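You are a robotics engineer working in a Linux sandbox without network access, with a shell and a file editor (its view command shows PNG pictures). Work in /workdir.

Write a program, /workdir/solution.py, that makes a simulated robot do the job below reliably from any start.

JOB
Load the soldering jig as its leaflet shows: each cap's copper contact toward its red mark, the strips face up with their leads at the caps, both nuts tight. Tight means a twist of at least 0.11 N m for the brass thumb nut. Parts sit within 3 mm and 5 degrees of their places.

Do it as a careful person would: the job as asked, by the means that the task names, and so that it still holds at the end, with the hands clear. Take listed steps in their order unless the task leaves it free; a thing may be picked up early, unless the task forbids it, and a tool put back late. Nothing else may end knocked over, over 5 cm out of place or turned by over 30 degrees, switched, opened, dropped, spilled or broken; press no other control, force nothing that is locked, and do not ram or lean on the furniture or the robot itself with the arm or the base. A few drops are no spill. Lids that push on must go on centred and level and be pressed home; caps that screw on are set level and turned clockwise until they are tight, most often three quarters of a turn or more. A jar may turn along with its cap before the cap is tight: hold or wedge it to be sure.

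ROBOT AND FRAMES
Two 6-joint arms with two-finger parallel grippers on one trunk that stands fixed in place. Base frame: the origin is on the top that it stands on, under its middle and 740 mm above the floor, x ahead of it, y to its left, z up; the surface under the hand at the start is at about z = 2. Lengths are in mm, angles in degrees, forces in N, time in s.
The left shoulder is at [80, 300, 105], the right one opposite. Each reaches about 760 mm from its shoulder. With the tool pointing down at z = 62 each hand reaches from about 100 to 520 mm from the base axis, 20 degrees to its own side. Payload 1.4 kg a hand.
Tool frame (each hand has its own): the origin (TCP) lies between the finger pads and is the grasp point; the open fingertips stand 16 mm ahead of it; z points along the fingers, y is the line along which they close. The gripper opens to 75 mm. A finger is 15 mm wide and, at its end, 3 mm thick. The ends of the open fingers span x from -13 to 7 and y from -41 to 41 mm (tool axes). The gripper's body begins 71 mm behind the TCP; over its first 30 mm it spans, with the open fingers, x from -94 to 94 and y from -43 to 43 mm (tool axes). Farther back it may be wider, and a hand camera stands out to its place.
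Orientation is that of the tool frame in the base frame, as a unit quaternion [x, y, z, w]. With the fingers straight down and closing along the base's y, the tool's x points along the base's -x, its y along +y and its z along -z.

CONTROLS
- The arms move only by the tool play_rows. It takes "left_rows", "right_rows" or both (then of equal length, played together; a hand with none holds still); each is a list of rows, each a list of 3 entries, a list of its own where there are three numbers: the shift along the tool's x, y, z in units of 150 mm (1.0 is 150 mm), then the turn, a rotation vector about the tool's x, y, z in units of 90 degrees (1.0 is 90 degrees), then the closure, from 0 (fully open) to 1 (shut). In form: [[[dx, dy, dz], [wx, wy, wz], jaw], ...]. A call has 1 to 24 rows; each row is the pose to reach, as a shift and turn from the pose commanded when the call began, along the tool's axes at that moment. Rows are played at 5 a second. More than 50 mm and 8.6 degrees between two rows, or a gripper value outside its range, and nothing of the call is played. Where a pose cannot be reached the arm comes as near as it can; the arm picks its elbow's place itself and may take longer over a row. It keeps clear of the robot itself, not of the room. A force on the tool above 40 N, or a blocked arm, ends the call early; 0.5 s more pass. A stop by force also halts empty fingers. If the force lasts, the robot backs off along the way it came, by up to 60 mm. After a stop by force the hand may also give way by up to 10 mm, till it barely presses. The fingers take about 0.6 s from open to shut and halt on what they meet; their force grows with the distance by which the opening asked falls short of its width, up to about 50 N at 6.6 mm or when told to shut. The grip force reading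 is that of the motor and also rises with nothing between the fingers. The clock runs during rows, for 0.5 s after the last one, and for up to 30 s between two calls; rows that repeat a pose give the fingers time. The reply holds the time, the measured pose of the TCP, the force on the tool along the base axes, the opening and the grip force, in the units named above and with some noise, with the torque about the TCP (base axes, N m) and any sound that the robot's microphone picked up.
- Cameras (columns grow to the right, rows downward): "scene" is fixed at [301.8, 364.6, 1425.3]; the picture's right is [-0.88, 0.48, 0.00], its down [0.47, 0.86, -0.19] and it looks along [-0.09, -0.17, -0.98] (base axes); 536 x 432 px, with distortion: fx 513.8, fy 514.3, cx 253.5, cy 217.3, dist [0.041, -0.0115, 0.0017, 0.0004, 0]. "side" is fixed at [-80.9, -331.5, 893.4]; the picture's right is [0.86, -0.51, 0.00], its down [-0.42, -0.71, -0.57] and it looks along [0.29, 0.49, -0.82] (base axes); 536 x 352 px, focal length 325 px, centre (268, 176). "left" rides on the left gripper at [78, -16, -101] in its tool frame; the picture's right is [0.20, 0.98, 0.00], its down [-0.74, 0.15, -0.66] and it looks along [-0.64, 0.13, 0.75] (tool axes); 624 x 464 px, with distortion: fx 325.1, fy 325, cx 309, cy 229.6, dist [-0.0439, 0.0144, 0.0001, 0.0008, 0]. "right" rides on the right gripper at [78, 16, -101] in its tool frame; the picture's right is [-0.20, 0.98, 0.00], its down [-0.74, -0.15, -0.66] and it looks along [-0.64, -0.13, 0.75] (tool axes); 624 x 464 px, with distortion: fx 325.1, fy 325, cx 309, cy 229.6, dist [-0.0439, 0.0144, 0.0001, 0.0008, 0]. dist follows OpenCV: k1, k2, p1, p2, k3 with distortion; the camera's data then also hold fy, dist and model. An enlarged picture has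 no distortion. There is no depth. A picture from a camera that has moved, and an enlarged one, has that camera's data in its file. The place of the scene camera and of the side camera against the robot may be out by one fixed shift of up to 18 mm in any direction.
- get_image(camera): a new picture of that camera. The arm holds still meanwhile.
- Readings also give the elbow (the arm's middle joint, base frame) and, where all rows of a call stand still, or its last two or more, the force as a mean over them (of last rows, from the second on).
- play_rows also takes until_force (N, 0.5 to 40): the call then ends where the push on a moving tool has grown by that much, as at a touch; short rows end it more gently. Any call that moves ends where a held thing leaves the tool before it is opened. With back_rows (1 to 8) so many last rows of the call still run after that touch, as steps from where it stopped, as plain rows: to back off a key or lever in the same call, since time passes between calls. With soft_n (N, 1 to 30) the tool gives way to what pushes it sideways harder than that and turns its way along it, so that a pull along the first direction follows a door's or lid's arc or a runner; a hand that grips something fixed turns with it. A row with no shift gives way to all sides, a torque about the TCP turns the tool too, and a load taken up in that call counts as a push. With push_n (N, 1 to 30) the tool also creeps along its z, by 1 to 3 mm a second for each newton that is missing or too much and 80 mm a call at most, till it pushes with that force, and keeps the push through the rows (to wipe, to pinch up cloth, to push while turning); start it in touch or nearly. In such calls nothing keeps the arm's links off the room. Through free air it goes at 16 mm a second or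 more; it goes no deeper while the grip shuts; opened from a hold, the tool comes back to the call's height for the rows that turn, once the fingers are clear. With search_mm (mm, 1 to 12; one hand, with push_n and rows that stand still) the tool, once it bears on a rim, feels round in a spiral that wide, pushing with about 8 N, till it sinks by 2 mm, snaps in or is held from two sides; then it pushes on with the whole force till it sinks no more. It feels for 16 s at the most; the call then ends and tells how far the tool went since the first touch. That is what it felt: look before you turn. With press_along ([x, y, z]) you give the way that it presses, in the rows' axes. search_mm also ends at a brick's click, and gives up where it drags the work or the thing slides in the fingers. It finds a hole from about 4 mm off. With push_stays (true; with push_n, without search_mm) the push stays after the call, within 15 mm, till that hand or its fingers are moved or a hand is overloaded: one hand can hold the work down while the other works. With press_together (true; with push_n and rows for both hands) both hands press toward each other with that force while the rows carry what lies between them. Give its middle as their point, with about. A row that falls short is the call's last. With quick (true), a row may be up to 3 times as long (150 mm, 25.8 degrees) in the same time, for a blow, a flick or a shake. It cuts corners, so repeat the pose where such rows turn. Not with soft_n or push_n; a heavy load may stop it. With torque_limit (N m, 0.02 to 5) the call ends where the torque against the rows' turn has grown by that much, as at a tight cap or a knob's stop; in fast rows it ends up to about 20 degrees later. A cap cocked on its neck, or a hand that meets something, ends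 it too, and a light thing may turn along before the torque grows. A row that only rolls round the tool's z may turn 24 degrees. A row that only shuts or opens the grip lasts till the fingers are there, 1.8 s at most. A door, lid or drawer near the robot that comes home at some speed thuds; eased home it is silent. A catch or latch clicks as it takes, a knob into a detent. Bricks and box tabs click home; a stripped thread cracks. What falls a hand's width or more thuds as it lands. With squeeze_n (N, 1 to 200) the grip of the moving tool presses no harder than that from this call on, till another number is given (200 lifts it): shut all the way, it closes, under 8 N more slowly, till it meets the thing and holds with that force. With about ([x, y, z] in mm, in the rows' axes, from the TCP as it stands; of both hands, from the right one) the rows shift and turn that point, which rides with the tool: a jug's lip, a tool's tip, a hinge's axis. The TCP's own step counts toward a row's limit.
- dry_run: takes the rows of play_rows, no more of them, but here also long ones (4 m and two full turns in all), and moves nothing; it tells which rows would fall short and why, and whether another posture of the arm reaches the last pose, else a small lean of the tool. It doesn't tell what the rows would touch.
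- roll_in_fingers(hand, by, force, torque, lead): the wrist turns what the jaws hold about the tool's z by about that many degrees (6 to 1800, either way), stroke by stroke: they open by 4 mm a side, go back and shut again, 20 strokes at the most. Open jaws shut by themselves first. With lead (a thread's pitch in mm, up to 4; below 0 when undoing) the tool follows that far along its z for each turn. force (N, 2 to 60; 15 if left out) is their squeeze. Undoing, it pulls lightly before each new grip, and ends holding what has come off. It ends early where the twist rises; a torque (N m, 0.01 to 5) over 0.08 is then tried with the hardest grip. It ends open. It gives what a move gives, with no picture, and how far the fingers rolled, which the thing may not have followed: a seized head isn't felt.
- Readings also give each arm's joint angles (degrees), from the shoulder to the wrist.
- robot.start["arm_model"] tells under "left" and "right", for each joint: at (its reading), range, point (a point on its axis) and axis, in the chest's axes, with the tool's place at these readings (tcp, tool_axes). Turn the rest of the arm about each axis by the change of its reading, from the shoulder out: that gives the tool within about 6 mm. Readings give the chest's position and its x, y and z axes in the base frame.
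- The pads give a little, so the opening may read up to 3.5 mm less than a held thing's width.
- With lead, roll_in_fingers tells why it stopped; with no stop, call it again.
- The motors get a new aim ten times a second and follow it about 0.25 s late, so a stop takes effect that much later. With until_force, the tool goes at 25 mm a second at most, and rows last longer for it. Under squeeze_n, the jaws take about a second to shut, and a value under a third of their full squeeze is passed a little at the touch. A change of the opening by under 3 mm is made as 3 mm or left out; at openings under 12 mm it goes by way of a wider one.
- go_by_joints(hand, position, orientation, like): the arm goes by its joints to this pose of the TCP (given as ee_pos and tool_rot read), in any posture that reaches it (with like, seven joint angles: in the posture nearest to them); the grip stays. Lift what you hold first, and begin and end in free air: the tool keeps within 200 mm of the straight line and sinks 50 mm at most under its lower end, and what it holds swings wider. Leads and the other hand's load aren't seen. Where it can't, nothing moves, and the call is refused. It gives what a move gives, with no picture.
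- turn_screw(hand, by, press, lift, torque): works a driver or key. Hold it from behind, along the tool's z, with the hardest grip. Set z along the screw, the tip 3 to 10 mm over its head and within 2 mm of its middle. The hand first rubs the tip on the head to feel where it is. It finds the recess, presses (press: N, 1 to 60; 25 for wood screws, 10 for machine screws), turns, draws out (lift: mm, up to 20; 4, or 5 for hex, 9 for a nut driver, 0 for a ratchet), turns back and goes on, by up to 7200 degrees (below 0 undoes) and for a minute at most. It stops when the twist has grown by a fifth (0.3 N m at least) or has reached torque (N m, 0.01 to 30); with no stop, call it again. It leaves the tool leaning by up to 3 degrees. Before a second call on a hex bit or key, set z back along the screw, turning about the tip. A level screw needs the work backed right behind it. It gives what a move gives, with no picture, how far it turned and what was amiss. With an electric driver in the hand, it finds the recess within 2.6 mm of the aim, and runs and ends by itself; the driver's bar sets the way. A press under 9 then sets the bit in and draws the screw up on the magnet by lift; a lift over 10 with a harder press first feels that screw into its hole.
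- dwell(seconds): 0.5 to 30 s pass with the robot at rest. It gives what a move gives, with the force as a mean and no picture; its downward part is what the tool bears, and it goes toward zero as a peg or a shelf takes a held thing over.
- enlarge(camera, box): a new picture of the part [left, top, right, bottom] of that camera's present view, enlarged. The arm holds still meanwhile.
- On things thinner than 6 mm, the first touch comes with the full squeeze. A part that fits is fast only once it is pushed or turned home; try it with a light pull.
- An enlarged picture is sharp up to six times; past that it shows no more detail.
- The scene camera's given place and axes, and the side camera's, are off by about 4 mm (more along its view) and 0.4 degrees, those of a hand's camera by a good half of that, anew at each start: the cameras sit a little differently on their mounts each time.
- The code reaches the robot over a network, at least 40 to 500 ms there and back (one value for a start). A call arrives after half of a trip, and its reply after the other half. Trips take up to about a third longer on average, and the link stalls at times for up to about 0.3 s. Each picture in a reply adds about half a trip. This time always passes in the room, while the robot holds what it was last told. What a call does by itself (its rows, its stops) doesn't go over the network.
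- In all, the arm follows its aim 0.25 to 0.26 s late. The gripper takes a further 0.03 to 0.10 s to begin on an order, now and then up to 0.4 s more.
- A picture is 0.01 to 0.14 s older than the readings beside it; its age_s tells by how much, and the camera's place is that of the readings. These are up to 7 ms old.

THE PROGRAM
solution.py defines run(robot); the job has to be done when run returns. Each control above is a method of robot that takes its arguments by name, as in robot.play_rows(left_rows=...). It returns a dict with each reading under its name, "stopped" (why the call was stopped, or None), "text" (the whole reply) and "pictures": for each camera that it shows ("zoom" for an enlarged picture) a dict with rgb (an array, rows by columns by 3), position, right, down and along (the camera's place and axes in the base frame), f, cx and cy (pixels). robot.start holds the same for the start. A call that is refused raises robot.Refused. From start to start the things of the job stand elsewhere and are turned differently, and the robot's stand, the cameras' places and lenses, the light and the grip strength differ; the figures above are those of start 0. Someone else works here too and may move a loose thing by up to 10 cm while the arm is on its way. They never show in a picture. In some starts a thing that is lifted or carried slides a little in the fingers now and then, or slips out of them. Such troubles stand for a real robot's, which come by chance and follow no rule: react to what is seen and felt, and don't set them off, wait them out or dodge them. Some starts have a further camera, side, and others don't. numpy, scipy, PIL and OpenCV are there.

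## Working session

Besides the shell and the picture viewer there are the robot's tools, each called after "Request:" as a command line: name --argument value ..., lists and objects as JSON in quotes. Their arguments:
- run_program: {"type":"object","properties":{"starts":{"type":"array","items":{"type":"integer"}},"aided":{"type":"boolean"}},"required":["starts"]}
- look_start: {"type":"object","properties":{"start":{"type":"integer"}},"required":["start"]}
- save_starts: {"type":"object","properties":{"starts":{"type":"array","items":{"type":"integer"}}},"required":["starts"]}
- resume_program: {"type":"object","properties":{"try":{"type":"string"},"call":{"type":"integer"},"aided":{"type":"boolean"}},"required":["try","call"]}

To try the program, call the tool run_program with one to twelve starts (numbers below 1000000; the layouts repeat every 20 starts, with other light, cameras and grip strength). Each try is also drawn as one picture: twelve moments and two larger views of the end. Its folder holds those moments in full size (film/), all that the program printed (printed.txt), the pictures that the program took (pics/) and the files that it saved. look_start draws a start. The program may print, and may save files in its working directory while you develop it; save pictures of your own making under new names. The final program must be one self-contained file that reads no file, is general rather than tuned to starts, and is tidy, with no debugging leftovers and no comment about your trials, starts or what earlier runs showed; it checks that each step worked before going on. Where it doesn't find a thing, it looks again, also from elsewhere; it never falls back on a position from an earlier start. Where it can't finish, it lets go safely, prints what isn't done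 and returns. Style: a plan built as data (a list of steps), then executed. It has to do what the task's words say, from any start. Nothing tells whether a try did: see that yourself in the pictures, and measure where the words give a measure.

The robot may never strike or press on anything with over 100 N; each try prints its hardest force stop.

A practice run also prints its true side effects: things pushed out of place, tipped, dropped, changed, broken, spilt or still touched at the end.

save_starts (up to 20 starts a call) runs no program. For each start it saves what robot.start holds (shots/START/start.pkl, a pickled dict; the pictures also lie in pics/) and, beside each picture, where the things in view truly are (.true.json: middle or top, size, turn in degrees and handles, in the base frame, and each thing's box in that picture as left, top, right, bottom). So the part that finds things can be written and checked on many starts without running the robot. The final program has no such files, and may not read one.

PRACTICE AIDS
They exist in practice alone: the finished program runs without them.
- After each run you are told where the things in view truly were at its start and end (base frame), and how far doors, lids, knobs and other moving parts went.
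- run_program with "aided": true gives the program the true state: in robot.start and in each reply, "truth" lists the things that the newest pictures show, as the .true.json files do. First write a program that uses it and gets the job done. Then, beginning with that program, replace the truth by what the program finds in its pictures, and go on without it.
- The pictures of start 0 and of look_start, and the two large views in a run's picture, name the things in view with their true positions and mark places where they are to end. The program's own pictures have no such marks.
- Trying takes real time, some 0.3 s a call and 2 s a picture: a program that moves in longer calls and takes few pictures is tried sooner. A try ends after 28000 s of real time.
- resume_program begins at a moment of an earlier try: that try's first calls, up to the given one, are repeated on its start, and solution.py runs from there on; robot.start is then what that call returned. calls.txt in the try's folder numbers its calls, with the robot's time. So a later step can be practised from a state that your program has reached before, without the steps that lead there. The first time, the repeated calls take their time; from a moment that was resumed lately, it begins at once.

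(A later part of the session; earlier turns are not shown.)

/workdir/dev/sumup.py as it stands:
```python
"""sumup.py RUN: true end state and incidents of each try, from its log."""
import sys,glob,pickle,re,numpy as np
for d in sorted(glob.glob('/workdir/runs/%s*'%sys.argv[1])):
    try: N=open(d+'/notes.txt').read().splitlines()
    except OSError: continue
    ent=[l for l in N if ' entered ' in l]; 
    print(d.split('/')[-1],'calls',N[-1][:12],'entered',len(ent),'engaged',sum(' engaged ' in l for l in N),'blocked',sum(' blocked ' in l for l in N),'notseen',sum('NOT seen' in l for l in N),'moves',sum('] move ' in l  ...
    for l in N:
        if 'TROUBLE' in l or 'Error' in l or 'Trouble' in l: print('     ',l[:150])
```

Request:
run_program --starts '[84,85,86,87,88,89,90,91,92,93,94,95]'

```text
start 84: the program ran to its end; ended at 1981 s after 953 calls; force stops 0; side effects: none; picture: runs/050_start84/film.png
truly, at the start (base frame, mm): blue switch cap middle [198.0, 437.0, 8.0], turned -154.0 degrees; short led strip middle [259.0, -114.0, 27.0], turned 180.0 degrees; blue switch cap middle [145.0, 517.0, 8.0], turned 65.0 degrees; short led strip middle [259.0, -145.0, 27.0], turned 180.0 degrees; blue switch cap middle [274.0, 424.0, 8.0], turned 169.0 degrees; short led strip middle [259.0, -176.0, 27.0], turned 180.0 degrees; blue switch cap middle [247.0, 519.0, 8.0], turned -129.0 degrees; short led strip middle [259.0, -207.0, 27.0], turned 180.0 degrees; blue switch cap middle [369.0, 440.0, 8.0], turned 121.0 degrees; short led strip middle [259.0, -238.0, 27.0], turned 180.0 degrees; keeper plate middle [315.0, 355.0, 13.0], turned 0.0 degrees; pressure bar middle [311.0, -39.0, 9.0], turned -1.0 degrees; brass thumb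 nut middle [382.0, -164.0, 9.0], turned 109.0 degrees; brass thumb nut middle [446.0, -117.0, 9.0], turned -19.0 degrees; scrap tray middle [265.0, -420.0, 16.0], turned -87.0 degrees; jig leaflet middle [584.0, 140.0, 135.0], turned -90.0 degrees
truly, at the end (base frame, mm): blue switch cap middle [205.0, 140.0, 20.0], turned 179.0 degrees; short led strip middle [297.0, 244.0, 28.0], turned -180.0 degrees; blue switch cap middle [205.0, 36.0, 20.0], turned 178.0 degrees; short led strip middle [296.0, 192.0, 28.0], turned -180.0 degrees; blue switch cap middle [205.0, 192.0, 20.0], turned 179.0 degrees; short led strip middle [296.0, 140.0, 28.0], turned 180.0 degrees; blue switch cap middle [205.0, 88.0, 20.0], turned 178.0 degrees; short led strip middle [297.0, 36.0, 28.0], turned 180.0 degrees; blue switch cap middle [205.0, 244.0, 20.0], turned 179.0 degrees; short led strip middle [297.0, 88.0, 28.0], turned -180.0 degrees; keeper plate middle [198.0, 141.0, 28.0], turned -90.0 degrees; pressure bar middle [259.0, 139.0, 34.0], turned -90.0 degrees; brass thumb nut middle [259.0, 275.0, 47.0], turned -46.0 degrees; brass thumb nut middle [259.0, 5.0, 47.0], turned 124.0 degrees
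Trying again: the cap is not where it was
[97  385] TROUBLE cap the cap is not where it was
[953 2362] ALL DONE

start 85: the program ran to its end; ended at 1985 s after 975 calls; force stops 0; side effects: none; picture: runs/050_start85/film.png
truly, at the start (base frame, mm): blue switch cap middle [236.0, 286.0, 8.0], turned 116.0 degrees; short led strip middle [310.0, -264.0, 27.0], turned 180.0 degrees; blue switch cap middle [192.0, 379.0, 8.0], turned -113.0 degrees; short led strip middle [310.0, -295.0, 27.0], turned 180.0 degrees; blue switch cap middle [363.0, 301.0, 8.0], turned 178.0 degrees; short led strip middle [310.0, -326.0, 27.0], turned 180.0 degrees; blue switch cap middle [277.0, 392.0, 8.0], turned 67.0 degrees; short led strip middle [310.0, -357.0, 27.0], turned 180.0 degrees; blue switch cap middle [449.0, 329.0, 8.0], turned -77.0 degrees; short led strip middle [310.0, -388.0, 27.0], turned 180.0 degrees; keeper plate middle [365.0, 205.0, 13.0], turned 0.0 degrees; pressure bar middle [346.0, -202.0, 9.0], turned 8.0 degrees; brass thumb nut middle [498.0, -279.0, 9.0], turned 81.0 degrees; brass thumb nut middle [599.0, -342.0, 9.0], turned 120.0 degrees; scrap tray middle [315.0, -570.0, 16.0], turned -87.0 degrees; carton of jig spares middle [580.0, 580.0, 50.0], turned -87.0 degrees
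truly, at the end (base frame, mm): blue switch cap middle [255.0, 42.0, 20.0], turned 180.0 degrees; short led strip middle [346.0, 94.0, 28.0], turned -180.0 degrees; blue switch cap middle [255.0, -10.0, 20.0], turned 179.0 degrees; short led strip middle [347.0, -10.0, 28.0], turned -180.0 degrees; blue switch cap middle [255.0, -114.0, 20.0], turned 180.0 degrees; short led strip middle [347.0, 42.0, 28.0], turned -180.0 degrees; blue switch cap middle [255.0, 94.0, 20.0], turned -180.0 degrees; short led strip middle [347.0, -114.0, 28.0], turned 180.0 degrees; blue switch cap middle [255.0, -62.0, 20.0], turned -180.0 degrees; short led strip middle [347.0, -62.0, 28.0], turned -180.0 degrees; keeper plate middle [249.0, -10.0, 28.0], turned -90.0 degrees; pressure bar middle [310.0, -10.0, 34.0], turned 90.0 degrees; brass thumb nut middle [309.0, 125.0, 47.0], turned 35.0 degrees; brass thumb nut middle [309.0, -145.0, 47.0], turned 100.0 degrees
Trying again: the left arm stopped: stopped in row 6 (left hand): the held thing left the tool; the commanded pose is now the measured one
[210  565] TROUBLE cap the left arm stopped: stopped in row 6 (left hand): the held thing left the tool; the commanded pose is now the measured one
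Trying again: the nut lies otherwise than it did
[665 1479] TROUBLE nut the nut lies otherwise than it did
[975 2353] ALL DONE

start 86: the program ran to its end; ended at 1893 s after 937 calls; force stops 0; side effects: none; picture: runs/050_start86/film.png
truly, at the start (base frame, mm): blue switch cap middle [195.0, 521.0, 8.0], turned -130.0 degrees; short led strip middle [309.0, -64.0, 27.0], turned 180.0 degrees; blue switch cap middle [270.0, 558.0, 8.0], turned 145.0 degrees; short led strip middle [309.0, -95.0, 27.0], turned 180.0 degrees; blue switch cap middle [357.0, 487.0, 8.0], turned 169.0 degrees; short led strip middle [309.0, -126.0, 27.0], turned 180.0 degrees; blue switch cap middle [452.0, 609.0, 8.0], turned -10.0 degrees; short led strip middle [309.0, -157.0, 27.0], turned 180.0 degrees; blue switch cap middle [443.0, 489.0, 8.0], turned -13.0 degrees; short led strip middle [309.0, -188.0, 27.0], turned 180.0 degrees; keeper plate middle [365.0, 405.0, 13.0], turned 0.0 degrees; pressure bar middle [232.0, 7.0, 9.0], turned -4.0 degrees; brass thumb nut middle [437.0, -34.0, 9.0], turned -17.0 degrees; brass thumb nut middle [451.0, -180.0, 9.0], turned -50.0 degrees; scrap tray middle [315.0, -370.0, 16.0], turned -87.0 degrees; reflector middle [325.0, -530.0, 144.0], turned -90.0 degrees
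truly, at the end (base frame, mm): blue switch cap middle [255.0, 138.0, 20.0], turned 180.0 degrees; short led strip middle [347.0, 294.0, 28.0], turned -180.0 degrees; blue switch cap middle [255.0, 242.0, 20.0], turned 180.0 degrees; short led strip middle [347.0, 242.0, 28.0], turned -180.0 degrees; blue switch cap middle [255.0, 190.0, 20.0], turned 180.0 degrees; short led strip middle [346.0, 190.0, 28.0], turned -180.0 degrees; blue switch cap middle [255.0, 294.0, 20.0], turned -179.0 degrees; short led strip middle [346.0, 86.0, 28.0], turned -180.0 degrees; blue switch cap middle [255.0, 86.0, 20.0], turned 179.0 degrees; short led strip middle [347.0, 138.0, 28.0], turned -180.0 degrees; keeper plate middle [248.0, 191.0, 28.0], turned -90.0 degrees; pressure bar middle [310.0, 190.0, 34.0], turned 90.0 degrees; brass thumb nut middle [309.0, 325.0, 47.0], turned 19.0 degrees; brass thumb nut middle [309.0, 55.0, 47.0], turned 163.0 degrees
[937 2425] ALL DONE

start 87: the program ran to its end; ended at 1978 s after 1000 calls; force stops 0; side effects: none; picture: runs/050_start87/film.png
truly, at the start (base frame, mm): blue switch cap middle [251.0, 300.0, 8.0], turned -176.0 degrees; short led strip middle [309.0, -264.0, 27.0], turned 180.0 degrees; blue switch cap middle [202.0, 372.0, 8.0], turned -77.0 degrees; short led strip middle [309.0, -295.0, 27.0], turned 180.0 degrees; blue switch cap middle [317.0, 316.0, 8.0], turned 180.0 degrees; short led strip middle [309.0, -326.0, 27.0], turned 180.0 degrees; blue switch cap middle [324.0, 400.0, 8.0], turned -89.0 degrees; short led strip middle [309.0, -357.0, 27.0], turned 180.0 degrees; blue switch cap middle [396.0, 316.0, 8.0], turned -40.0 degrees; short led strip middle [309.0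, -388.0, 27.0], turned 180.0 degrees; keeper plate middle [359.0, 202.0, 13.0], turned 1.0 degrees; pressure bar middle [361.0, -186.0, 9.0], turned -2.0 degrees; brass thumb nut middle [560.0, -246.0, 9.0], turned 58.0 degrees; brass thumb nut middle [576.0, -361.0, 9.0], turned -82.0 degrees; scrap tray middle [315.0, -570.0, 16.0], turned -87.0 degrees; carton of jig spares middle [580.0, 580.0, 50.0], turned -87.0 degrees
truly, at the end (base frame, mm): blue switch cap middle [255.0, -10.0, 20.0], turned 179.0 degrees; short led strip middle [347.0, 42.0, 28.0], turned -180.0 degrees; blue switch cap middle [255.0, 94.0, 20.0], turned -180.0 degrees; short led strip middle [347.0, -114.0, 28.0], turned 180.0 degrees; blue switch cap middle [255.0, -62.0, 20.0], turned 180.0 degrees; short led strip middle [347.0, 94.0, 28.0], turned -180.0 degrees; blue switch cap middle [255.0, -114.0, 20.0], turned 180.0 degrees; short led strip middle [347.0, -62.0, 28.0], turned -180.0 degrees; blue switch cap middle [255.0, 42.0, 20.0], turned 179.0 degrees; short led strip middle [347.0, -10.0, 28.0], turned -180.0 degrees; keeper plate middle [248.0, -10.0, 28.0], turned -90.0 degrees; pressure bar middle [310.0, -10.0, 34.0], turned 90.0 degrees; brass thumb nut middle [309.0, -145.0, 47.0], turned -164.0 degrees; brass thumb nut middle [309.0, 125.0, 47.0], turned -133.0 degrees
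Trying again: the cap is not where it was
[97  370] TROUBLE cap the cap is not where it was
[1000 2399] ALL DONE

start 88: the program ran to its end; ended at 2095 s after 983 calls; force stops 0; side effects: none; picture: runs/050_start88/film.png
truly, at the start (base frame, mm): blue switch cap middle [190.0, 440.0, 8.0], turned -150.0 degrees; short led strip middle [259.0, -114.0, 27.0], turned 180.0 degrees; blue switch cap middle [236.0, 514.0, 8.0], turned 150.0 degrees; short led strip middle [259.0, -145.0, 27.0], turned 180.0 degrees; blue switch cap middle [270.0, 438.0, 8.0], turned 170.0 degrees; short led strip middle [259.0, -176.0, 27.0], turned 180.0 degrees; blue switch cap middle [371.0, 442.0, 8.0], turned -75.0 degrees; short led strip middle [259.0, -207.0, 27.0], turned 180.0 degrees; blue switch cap middle [526.0, 436.0, 8.0], turned -106.0 degrees; short led strip middle [259.0, -238.0, 27.0], turned 180.0 degrees; keeper plate middle [310.0, 353.0, 13.0], turned -3.0 degrees; pressure bar middle [315.0, -58.0, 9.0], turned 0.0 degrees; brass thumb nut middle [409.0, -123.0, 9.0], turned -120.0 degrees; brass thumb nut middle [591.0, -219.0, 9.0], turned 164.0 degrees; scrap tray middle [265.0, -420.0, 16.0], turned -87.0 degrees; jig leaflet middle [579.0, 128.0, 135.0], turned -89.0 degrees
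truly, at the end (base frame, mm): blue switch cap middle [205.0, 36.0, 20.0], turned 180.0 degrees; short led strip middle [297.0, 244.0, 28.0], turned 180.0 degrees; blue switch cap middle [205.0, 192.0, 20.0], turned -180.0 degrees; short led strip middle [296.0, 192.0, 28.0], turned 180.0 degrees; blue switch cap middle [205.0, 140.0, 20.0], turned 179.0 degrees; short led strip middle [296.0, 140.0, 28.0], turned -180.0 degrees; blue switch cap middle [205.0, 88.0, 20.0], turned 180.0 degrees; short led strip middle [297.0, 36.0, 28.0], turned -180.0 degrees; blue switch cap middle [205.0, 244.0, 20.0], turned 180.0 degrees; short led strip middle [296.0, 88.0, 28.0], turned -180.0 degrees; keeper plate middle [199.0, 140.0, 28.0], turned -90.0 degrees; pressure bar middle [260.0, 140.0, 34.0], turned -90.0 degrees; brass thumb nut middle [259.0, 275.0, 47.0], turned 20.0 degrees; brass thumb nut middle [259.0, 5.0, 47.0], turned 179.0 degrees
Trying again: the nut is not where it was
[699 1575] TROUBLE nut the nut is not where it was
[983 2419] ALL DONE

start 89: the program ran to its end; ended at 1895 s after 985 calls; force stops 0; side effects: none; picture: runs/050_start89/film.png
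truly, at the start (base frame, mm): blue switch cap middle [252.0, 458.0, 8.0], turned -154.0 degrees; short led strip middle [309.0, -114.0, 27.0], turned 180.0 degrees; blue switch cap middle [306.0, 535.0, 8.0], turned -119.0 degrees; short led strip middle [309.0, -145.0, 27.0], turned 180.0 degrees; blue switch cap middle [349.0, 467.0, 8.0], turned 172.0 degrees; short led strip middle [309.0, -176.0, 27.0], turned 180.0 degrees; blue switch cap middle [480.0, 519.0, 8.0], turned 94.0 degrees; short led strip middle [309.0, -207.0, 27.0], turned 180.0 degrees; blue switch cap middle [453.0, 439.0, 8.0], turned -71.0 degrees; short led strip middle [309.0, -238.0, 27.0], turned 180.0 degrees; keeper plate middle [366.0, 356.0, 13.0], turned 4.0 degrees; pressure bar middle [371.0, -40.0, 9.0], turned 6.0 degrees; brass thumb nut middle [436.0, -201.0, 9.0], turned -8.0 degrees; brass thumb nut middle [497.0, -239.0, 9.0], turned 16.0 degrees; scrap tray middle [315.0, -420.0, 16.0], turned -87.0 degrees; reflector middle [325.0, -580.0, 144.0], turned -90.0 degrees
truly, at the end (base frame, mm): blue switch cap middle [255.0, 36.0, 20.0], turned 180.0 degrees; short led strip middle [346.0, 244.0, 28.0], turned -180.0 degrees; blue switch cap middle [255.0, 88.0, 20.0], turned -180.0 degrees; short led strip middle [346.0, 192.0, 28.0], turned 180.0 degrees; blue switch cap middle [255.0, 140.0, 20.0], turned -180.0 degrees; short led strip middle [346.0, 140.0, 28.0], turned -180.0 degrees; blue switch cap middle [255.0, 244.0, 20.0], turned 180.0 degrees; short led strip middle [347.0, 36.0, 28.0], turned -180.0 degrees; blue switch cap middle [255.0, 192.0, 20.0], turned -180.0 degrees; short led strip middle [346.0, 88.0, 28.0], turned 180.0 degrees; keeper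 plate middle [248.0, 140.0, 28.0], turned -90.0 degrees; pressure bar middle [310.0, 140.0, 34.0], turned -90.0 degrees; brass thumb nut middle [309.0, 5.0, 47.0], turned -87.0 degrees; brass thumb nut middle [309.0, 275.0, 47.0], turned -85.0 degrees
Trying again: the nut is not where it was
[625 1366] TROUBLE nut the nut is not where it was
[985 2297] ALL DONE

start 90: the program ran to its end; ended at 2042 s after 980 calls; force stops 0; side effects: none; picture: runs/050_start90/film.png
truly, at the start (base frame, mm): blue switch cap middle [240.0, 390.0, 8.0], turned -150.0 degrees; short led strip middle [309.0, -164.0, 27.0], turned 180.0 degrees; blue switch cap middle [238.0, 503.0, 8.0], turned 99.0 degrees; short led strip middle [309.0, -195.0, 27.0], turned 180.0 degrees; blue switch cap middle [305.0, 385.0, 8.0], turned 179.0 degrees; short led strip middle [309.0, -226.0, 27.0], turned 180.0 degrees; blue switch cap middle [324.0, 451.0, 8.0], turned -124.0 degrees; short led strip middle [309.0, -257.0, 27.0], turned 180.0 degrees; blue switch cap middle [512.0, 395.0, 8.0], turned -62.0 degrees; short led strip middle [309.0, -288.0, 27.0], turned 180.0 degrees; keeper plate middle [371.0, 300.0, 13.0], turned 1.0 degrees; pressure bar middle [470.0, 59.0, 9.0], turned 88.0 degrees; brass thumb nut middle [456.0, -178.0, 9.0], turned -73.0 degrees; brass thumb nut middle [522.0, -197.0, 9.0], turned -69.0 degrees; scrap tray middle [315.0, -470.0, 16.0], turned -87.0 degrees; jig leaflet middle [634.0, 90.0, 135.0], turned -90.0 degrees
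truly, at the end (base frame, mm): blue switch cap middle [255.0, -14.0, 20.0], turned -179.0 degrees; short led strip middle [346.0, 142.0, 28.0], turned -180.0 degrees; blue switch cap middle [255.0, 194.0, 20.0], turned 180.0 degrees; short led strip middle [347.0, -14.0, 28.0], turned -180.0 degrees; blue switch cap middle [255.0, 38.0, 20.0], turned -180.0 degrees; short led strip middle [347.0, 194.0, 28.0], turned -180.0 degrees; blue switch cap middle [255.0, 90.0, 20.0], turned 180.0 degrees; short led strip middle [346.0, 38.0, 28.0], turned -180.0 degrees; blue switch cap middle [255.0, 142.0, 20.0], turned -179.0 degrees; short led strip middle [346.0, 90.0, 28.0], turned -180.0 degrees; keeper plate middle [248.0, 89.0, 28.0], turned -90.0 degrees; pressure bar middle [310.0, 90.0, 34.0], turned 90.0 degrees; brass thumb nut middle [309.0, 225.0, 47.0], turned 21.0 degrees; brass thumb nut middle [309.0, -45.0, 47.0], turned 77.0 degrees
[980 2313] ALL DONE

start 91: the program ran to its end; ended at 2151 s after 957 calls; force stops 0; side effects: none; picture: runs/050_start91/film.png
truly, at the start (base frame, mm): blue switch cap middle [256.0, 280.0, 8.0], turned 42.0 degrees; short led strip middle [309.0, -264.0, 27.0], turned 180.0 degrees; blue switch cap middle [257.0, 356.0, 8.0], turned 108.0 degrees; short led strip middle [309.0, -295.0, 27.0], turned 180.0 degrees; blue switch cap middle [333.0, 295.0, 8.0], turned 29.0 degrees; short led strip middle [309.0, -326.0, 27.0], turned 180.0 degrees; blue switch cap middle [327.0, 386.0, 8.0], turned 67.0 degrees; short led strip middle [309.0, -357.0, 27.0], turned 180.0 degrees; blue switch cap middle [563.0, 265.0, 8.0], turned -157.0 degrees; short led strip middle [309.0, -388.0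, 27.0], turned 180.0 degrees; keeper plate middle [362.0, 194.0, 13.0], turned -4.0 degrees; pressure bar middle [363.0, -199.0, 9.0], turned 0.0 degrees; brass thumb nut middle [447.0, -288.0, 9.0], turned 63.0 degrees; brass thumb nut middle [498.0, -352.0, 9.0], turned 111.0 degrees; scrap tray middle [315.0, -570.0, 16.0], turned -87.0 degrees; jig leaflet middle [633.0, -72.0, 135.0], turned -90.0 degrees
truly, at the end (base frame, mm): blue switch cap middle [255.0, -114.0, 20.0], turned 177.0 degrees; short led strip middle [347.0, -10.0, 28.0], turned -180.0 degrees; blue switch cap middle [255.0, -62.0, 20.0], turned 180.0 degrees; short led strip middle [347.0, 42.0, 28.0], turned -180.0 degrees; blue switch cap middle [255.0, -10.0, 20.0], turned 180.0 degrees; short led strip middle [346.0, -62.0, 28.0], turned -180.0 degrees; blue switch cap middle [255.0, 94.0, 20.0], turned 179.0 degrees; short led strip middle [346.0, 94.0, 28.0], turned -180.0 degrees; blue switch cap middle [255.0, 42.0, 20.0], turned -180.0 degrees; short led strip middle [347.0, -114.0, 28.0], turned 180.0 degrees; keeper plate middle [248.0, -9.0, 28.0], turned -90.0 degrees; pressure bar middle [309.0, -11.0, 34.0], turned 90.0 degrees; brass thumb nut middle [309.0, 125.0, 47.0], turned -49.0 degrees; brass thumb nut middle [309.0, -145.0, 47.0], turned -123.0 degrees
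Trying again: the cap is not where it was
[95  374] TROUBLE cap the cap is not where it was
[957 2519] ALL DONE

start 92: the program ran to its end; ended at 1886 s after 979 calls; force stops 0; side effects: none; picture: runs/050_start92/film.png
truly, at the start (base frame, mm): blue switch cap middle [235.0, 391.0, 8.0], turned -125.0 degrees; short led strip middle [309.0, -164.0, 27.0], turned 180.0 degrees; blue switch cap middle [239.0, 508.0, 8.0], turned 102.0 degrees; short led strip middle [309.0, -195.0, 27.0], turned 180.0 degrees; blue switch cap middle [309.0, 429.0, 8.0], turned 175.0 degrees; short led strip middle [309.0, -226.0, 27.0], turned 180.0 degrees; blue switch cap middle [499.0, 416.0, 8.0], turned -66.0 degrees; short led strip middle [309.0, -257.0, 27.0], turned 180.0 degrees; blue switch cap middle [418.0, 413.0, 8.0], turned -127.0 degrees; short led strip middle [309.0, -288.0, 27.0], turned 180.0 degrees; keeper plate middle [357.0, 295.0, 13.0], turned 1.0 degrees; pressure bar middle [360.0, -99.0, 9.0], turned 173.0 degrees; brass thumb nut middle [473.0, -185.0, 9.0], turned 175.0 degrees; brass thumb nut middle [562.0, -183.0, 9.0], turned -6.0 degrees; scrap tray middle [315.0, -470.0, 16.0], turned -87.0 degrees; jig leaflet middle [638.0, 112.0, 135.0], turned -90.0 degrees
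truly, at the end (base frame, mm): blue switch cap middle [255.0, 38.0, 20.0], turned 178.0 degrees; short led strip middle [347.0, 142.0, 28.0], turned 180.0 degrees; blue switch cap middle [255.0, 194.0, 20.0], turned -180.0 degrees; short led strip middle [346.0, 38.0, 28.0], turned -180.0 degrees; blue switch cap middle [255.0, 90.0, 20.0], turned 180.0 degrees; short led strip middle [347.0, 90.0, 28.0], turned -180.0 degrees; blue switch cap middle [255.0, 142.0, 20.0], turned 178.0 degrees; short led strip middle [347.0, 194.0, 28.0], turned 180.0 degrees; blue switch cap middle [255.0, -14.0, 20.0], turned 180.0 degrees; short led strip middle [347.0, -14.0, 28.0], turned -180.0 degrees; keeper plate middle [248.0, 90.0, 28.0], turned -90.0 degrees; pressure bar middle [310.0, 90.0, 34.0], turned -90.0 degrees; brass thumb nut middle [309.0, 225.0, 47.0], turned 44.0 degrees; brass thumb nut middle [309.0, -45.0, 47.0], turned 123.0 degrees
[979 2193] ALL DONE

start 93: the program ran to its end; ended at 1669 s after 894 calls; force stops 0; side effects: none; picture: runs/050_start93/film.png
truly, at the start (base frame, mm): blue switch cap middle [145.0, 449.0, 8.0], turned -107.0 degrees; short led strip middle [259.0, -114.0, 27.0], turned 180.0 degrees; blue switch cap middle [161.0, 570.0, 8.0], turned -152.0 degrees; short led strip middle [259.0, -145.0, 27.0], turned 180.0 degrees; blue switch cap middle [279.0, 461.0, 8.0], turned -128.0 degrees; short led strip middle [259.0, -176.0, 27.0], turned 180.0 degrees; blue switch cap middle [467.0, 425.0, 8.0], turned 68.0 degrees; short led strip middle [259.0, -207.0, 27.0], turned 180.0 degrees; blue switch cap middle [392.0, 436.0, 8.0], turned 138.0 degrees; short led strip middle [259.0, -238.0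, 27.0], turned 180.0 degrees; keeper plate middle [317.0, 341.0, 13.0], turned -3.0 degrees; pressure bar middle [430.0, 101.0, 9.0], turned 96.0 degrees; brass thumb nut middle [346.0, -35.0, 9.0], turned 72.0 degrees; brass thumb nut middle [409.0, -105.0, 9.0], turned 36.0 degrees; scrap tray middle [265.0, -420.0, 16.0], turned -87.0 degrees; jig leaflet middle [584.0, 129.0, 135.0], turned -91.0 degrees
truly, at the end (base frame, mm): blue switch cap middle [205.0, 88.0, 20.0], turned 180.0 degrees; short led strip middle [297.0, 244.0, 28.0], turned 180.0 degrees; blue switch cap middle [205.0, 140.0, 20.0], turned -180.0 degrees; short led strip middle [296.0, 192.0, 28.0], turned 180.0 degrees; blue switch cap middle [205.0, 36.0, 20.0], turned 180.0 degrees; short led strip middle [297.0, 140.0, 28.0], turned -180.0 degrees; blue switch cap middle [205.0, 244.0, 20.0], turned -180.0 degrees; short led strip middle [296.0, 36.0, 28.0], turned -180.0 degrees; blue switch cap middle [205.0, 192.0, 20.0], turned -180.0 degrees; short led strip middle [297.0, 88.0, 28.0], turned -180.0 degrees; keeper plate middle [198.0, 140.0, 28.0], turned -90.0 degrees; pressure bar middle [260.0, 140.0, 34.0], turned 90.0 degrees; brass thumb nut middle [259.0, 275.0, 47.0], turned -103.0 degrees; brass thumb nut middle [259.0, 5.0, 47.0], turned -40.0 degrees
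[894 2119] ALL DONE

start 94: the program ran to its end; ended at 2157 s after 1041 calls; force stops 0; side effects: none; picture: runs/050_start94/film.png
truly, at the start (base frame, mm): blue switch cap middle [398.0, 327.0, 8.0], turned 65.0 degrees; short led strip middle [309.0, -214.0, 27.0], turned 180.0 degrees; blue switch cap middle [226.0, 352.0, 8.0], turned 16.0 degrees; short led strip middle [309.0, -245.0, 27.0], turned 180.0 degrees; blue switch cap middle [299.0, 351.0, 8.0], turned 147.0 degrees; short led strip middle [309.0, -276.0, 27.0], turned 180.0 degrees; blue switch cap middle [303.0, 442.0, 8.0], turned 13.0 degrees; short led strip middle [309.0, -307.0, 27.0], turned 180.0 degrees; blue switch cap middle [557.0, 353.0, 8.0], turned 54.0 degrees; short led strip middle [309.0, -338.0, 27.0], turned 180.0 degrees; keeper plate middle [361.0, 240.0, 13.0], turned 4.0 degrees; pressure bar middle [313.0, -390.0, 9.0], turned 17.0 degrees; brass thumb nut middle [464.0, -207.0, 9.0], turned -74.0 degrees; brass thumb nut middle [577.0, -212.0, 9.0], turned 138.0 degrees; scrap tray middle [315.0, -520.0, 16.0], turned -87.0 degrees; jig leaflet middle [630.0, 56.0, 135.0], turned -89.0 degrees
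truly, at the end (base frame, mm): blue switch cap middle [255.0, 92.0, 20.0], turned -180.0 degrees; short led strip middle [346.0, 92.0, 28.0], turned -180.0 degrees; blue switch cap middle [255.0, -12.0, 20.0], turned -180.0 degrees; short led strip middle [347.0, -12.0, 28.0], turned -180.0 degrees; blue switch cap middle [255.0, 40.0, 20.0], turned -180.0 degrees; short led strip middle [346.0, 144.0, 28.0], turned -180.0 degrees; blue switch cap middle [255.0, -64.0, 20.0], turned -179.0 degrees; short led strip middle [347.0, -64.0, 28.0], turned -180.0 degrees; blue switch cap middle [255.0, 144.0, 20.0], turned 180.0 degrees; short led strip middle [347.0, 40.0, 28.0], turned -180.0 degrees; keeper plate middle [248.0, 40.0, 28.0], turned -90.0 degrees; pressure bar middle [310.0, 40.0, 34.0], turned 90.0 degrees; brass thumb nut middle [309.0, 175.0, 47.0], turned -147.0 degrees; brass thumb nut middle [309.0, -95.0, 47.0], turned -158.0 degrees
[1041 2477] ALL DONE

start 95: the program ran to its end; ended at 1347 s after 837 calls; force stops 0; side effects: none; picture: runs/050_start95/film.png
truly, at the start (base frame, mm): blue switch cap middle [245.0, 446.0, 8.0], turned -152.0 degrees; short led strip middle [309.0, -114.0, 27.0], turned 180.0 degrees; blue switch cap middle [229.0, 531.0, 8.0], turned -80.0 degrees; short led strip middle [309.0, -145.0, 27.0], turned 180.0 degrees; blue switch cap middle [330.0, 468.0, 8.0], turned -174.0 degrees; short led strip middle [309.0, -176.0, 27.0], turned 180.0 degrees; blue switch cap middle [474.0, 478.0, 8.0], turned -9.0 degrees; short led strip middle [309.0, -207.0, 27.0], turned 180.0 degrees; blue switch cap middle [397.0, 427.0, 8.0], turned -147.0 degrees; short led strip middle [309.0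, -238.0, 27.0], turned 180.0 degrees; keeper plate middle [365.0, 355.0, 13.0], turned 0.0 degrees; pressure bar middle [366.0, -44.0, 9.0], turned 1.0 degrees; brass thumb nut middle [572.0, -117.0, 9.0], turned 11.0 degrees; brass thumb nut middle [453.0, -210.0, 9.0], turned 157.0 degrees; scrap tray middle [315.0, -420.0, 16.0], turned -87.0 degrees; jig leaflet middle [631.0, 151.0, 135.0], turned -91.0 degrees
truly, at the end (base frame, mm): blue switch cap middle [255.0, 88.0, 20.0], turned 180.0 degrees; short led strip middle [346.0, 244.0, 28.0], turned 180.0 degrees; blue switch cap middle [255.0, 140.0, 20.0], turned 180.0 degrees; short led strip middle [346.0, 192.0, 28.0], turned 180.0 degrees; blue switch cap middle [255.0, 192.0, 20.0], turned 180.0 degrees; short led strip middle [346.0, 140.0, 28.0], turned -180.0 degrees; blue switch cap middle [255.0, 244.0, 20.0], turned -180.0 degrees; short led strip middle [347.0, 36.0, 28.0], turned -180.0 degrees; blue switch cap middle [255.0, 36.0, 20.0], turned 180.0 degrees; short led strip middle [347.0, 88.0, 28.0], turned 180.0 degrees; keeper plate middle [248.0, 140.0, 28.0], turned -90.0 degrees; pressure bar middle [309.0, 140.0, 34.0], turned -90.0 degrees; brass thumb nut middle [655.0, -102.0, 9.0], turned 12.0 degrees; brass thumb nut middle [309.0, 275.0, 53.0], turned -1.0 degrees; scrap tray middle [315.0, -420.0, 16.0], turned -87.0 degrees; jig leaflet middle [631.0, 151.0, 135.0], turned -91.0 degrees
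Trying again: the nut is not where it was
[683 1455] TROUBLE nut the nut is not where it was
[837 1674] Traceback (most recent call last):
  File "solution.py", line 2385, in run
    step(w, *arguments)
    ~~~~^^^^^^^^^^^^^^^
  File "solution.py", line 2156, in load
    raise Trouble(f"no {kind.name} can be brought to its place")
<run_path>.Trouble: no nut can be brought to its place
```

```bash
cd /workdir; python3 dev/sumup.py 050 | cut -c1-160; awk -F'[][ ]+' '$2>=676' runs/050_start95/notes.txt | grep -v "inspected\|collar" | cut -c1-150 | head -30; ls runs/050_start95/state_* | tail -6
```

```text
050_start84 calls [953 2362] A entered 10 engaged 4 blocked 0 notseen 0 moves 16 strokes 35
      [97  385] TROUBLE cap the cap is not where it was
050_start85 calls [975 2353] A entered 10 engaged 4 blocked 0 notseen 0 moves 17 strokes 35
      [210  565] TROUBLE cap the left arm stopped: stopped in row 6 (left hand): the held thing left the tool; the commanded pose is now the measured one
      [665 1479] TROUBLE nut the nut lies otherwise than it did
050_start86 calls [937 2425] A entered 10 engaged 4 blocked 1 notseen 0 moves 14 strokes 43
050_start87 calls [1000 2399]  entered 10 engaged 4 blocked 0 notseen 0 moves 17 strokes 35
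      [97  370] TROUBLE cap the cap is not where it was
050_start88 calls [983 2419] A entered 10 engaged 4 blocked 0 notseen 0 moves 18 strokes 35
      [699 1575] TROUBLE nut the nut is not where it was
050_start89 calls [985 2297] A entered 13 engaged 4 blocked 1 notseen 0 moves 16 strokes 36
      [625 1366] TROUBLE nut the nut is not where it was
050_start90 calls [980 2313] A entered 10 engaged 4 blocked 0 notseen 0 moves 16 strokes 36
050_start91 calls [957 2519] A entered 10 engaged 4 blocked 0 notseen 0 moves 16 strokes 36
      [95  374] TROUBLE cap the cap is not where it was
050_start92 calls [979 2193] A entered 10 engaged 4 blocked 0 notseen 0 moves 17 strokes 34
050_start93 calls [894 2119] A entered 12 engaged 4 blocked 0 notseen 0 moves 14 strokes 35
050_start94 calls [1041 2477]  entered 10 engaged 4 blocked 0 notseen 0 moves 18 strokes 36
050_start95 calls  entered 10 engaged 3 blocked 1 notseen 0 moves 15 strokes 0
      [683 1455] TROUBLE nut the nut is not where it was
          raise Trouble(f"no {kind.name} can be brought to its place")
      <run_path>.Trouble: no nut can be brought to its place
[679 1441]     route 16.75 4
[683 1455]     looked nut [0. 0. 0.] [ 0.  0. -6.] 0.0 0
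[683 1455] TROUBLE nut the nut is not where it was
[685 1458]     route 18.21 4
[688 1467] == checkpoint 688 nut
[695 1473]       brass 70 0.99
[704 1481]   spotted nut 0.0 0 [ 316.98 -256.31    2.  ] -88.11 0.0 
[704 1481]   spotted upturned nut 0.0 0 [ 316.98 -256.31    2.  ] 91.89 0.0 
[705 1485]   spotted nut 0.2 12 [ 52.53 107.74  40.61] 0.1 0.0 
[705 1485]   spotted upturned nut 0.0 0 [ 50. 112.   0.] -179.9 0.0 
[706 1488]   spotted nut on its rim 0.34 23 [ 35.12 122.13  27.01] -164.39 0.0 
[711 1495]     route 72.75 3
[715 1503]     route 53.01 3
[718 1507]     route 70.76 3
[722 1514]     route 17.8 5
[726 1520]   spotted nut 0.84 114 [ 399.83 -240.52    2.62] 1.5 0.0 
[726 1520]       brass 208 0.87
[726 1521] == checkpoint 726 nut
[726 1521]     route 42.99 3
[735 1534]       brass 70 0.96
[744 1542]   spotted nut 0.28 16 [ 386.72 -235.07    2.  ] 1.5 0.0 
[744 1542]   spotted upturned nut 0.28 16 [ 387.48 -236.76    1.93] -178.5 0.0 
[745 1544]   spotted nut 0.76 47 [ 55.99 137.    59.21] -2.35 0.0 
[745 1544]       brass 208 0.99
[746 1545]   spotted nut on its rim 0.51 30 [ 37.65 115.23  27.  ] 179.19 0.0 
[746 1545]       brass 115 0.0
[747 1546]   spotted nut on its rim 0.0 0 [ 44. 124.   0.] 40.1 0.0 
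[752 1552]     route 72.32 3
[755 1558]     route 70.76 3
[759 1563]     route 20.21 5
runs/050_start95/state_634.pkl
runs/050_start95/state_674.pkl
runs/050_start95/state_688.pkl
runs/050_start95/state_726.pkl
runs/050_start95/state_763.pkl
runs/050_start95/state_800.pkl
```

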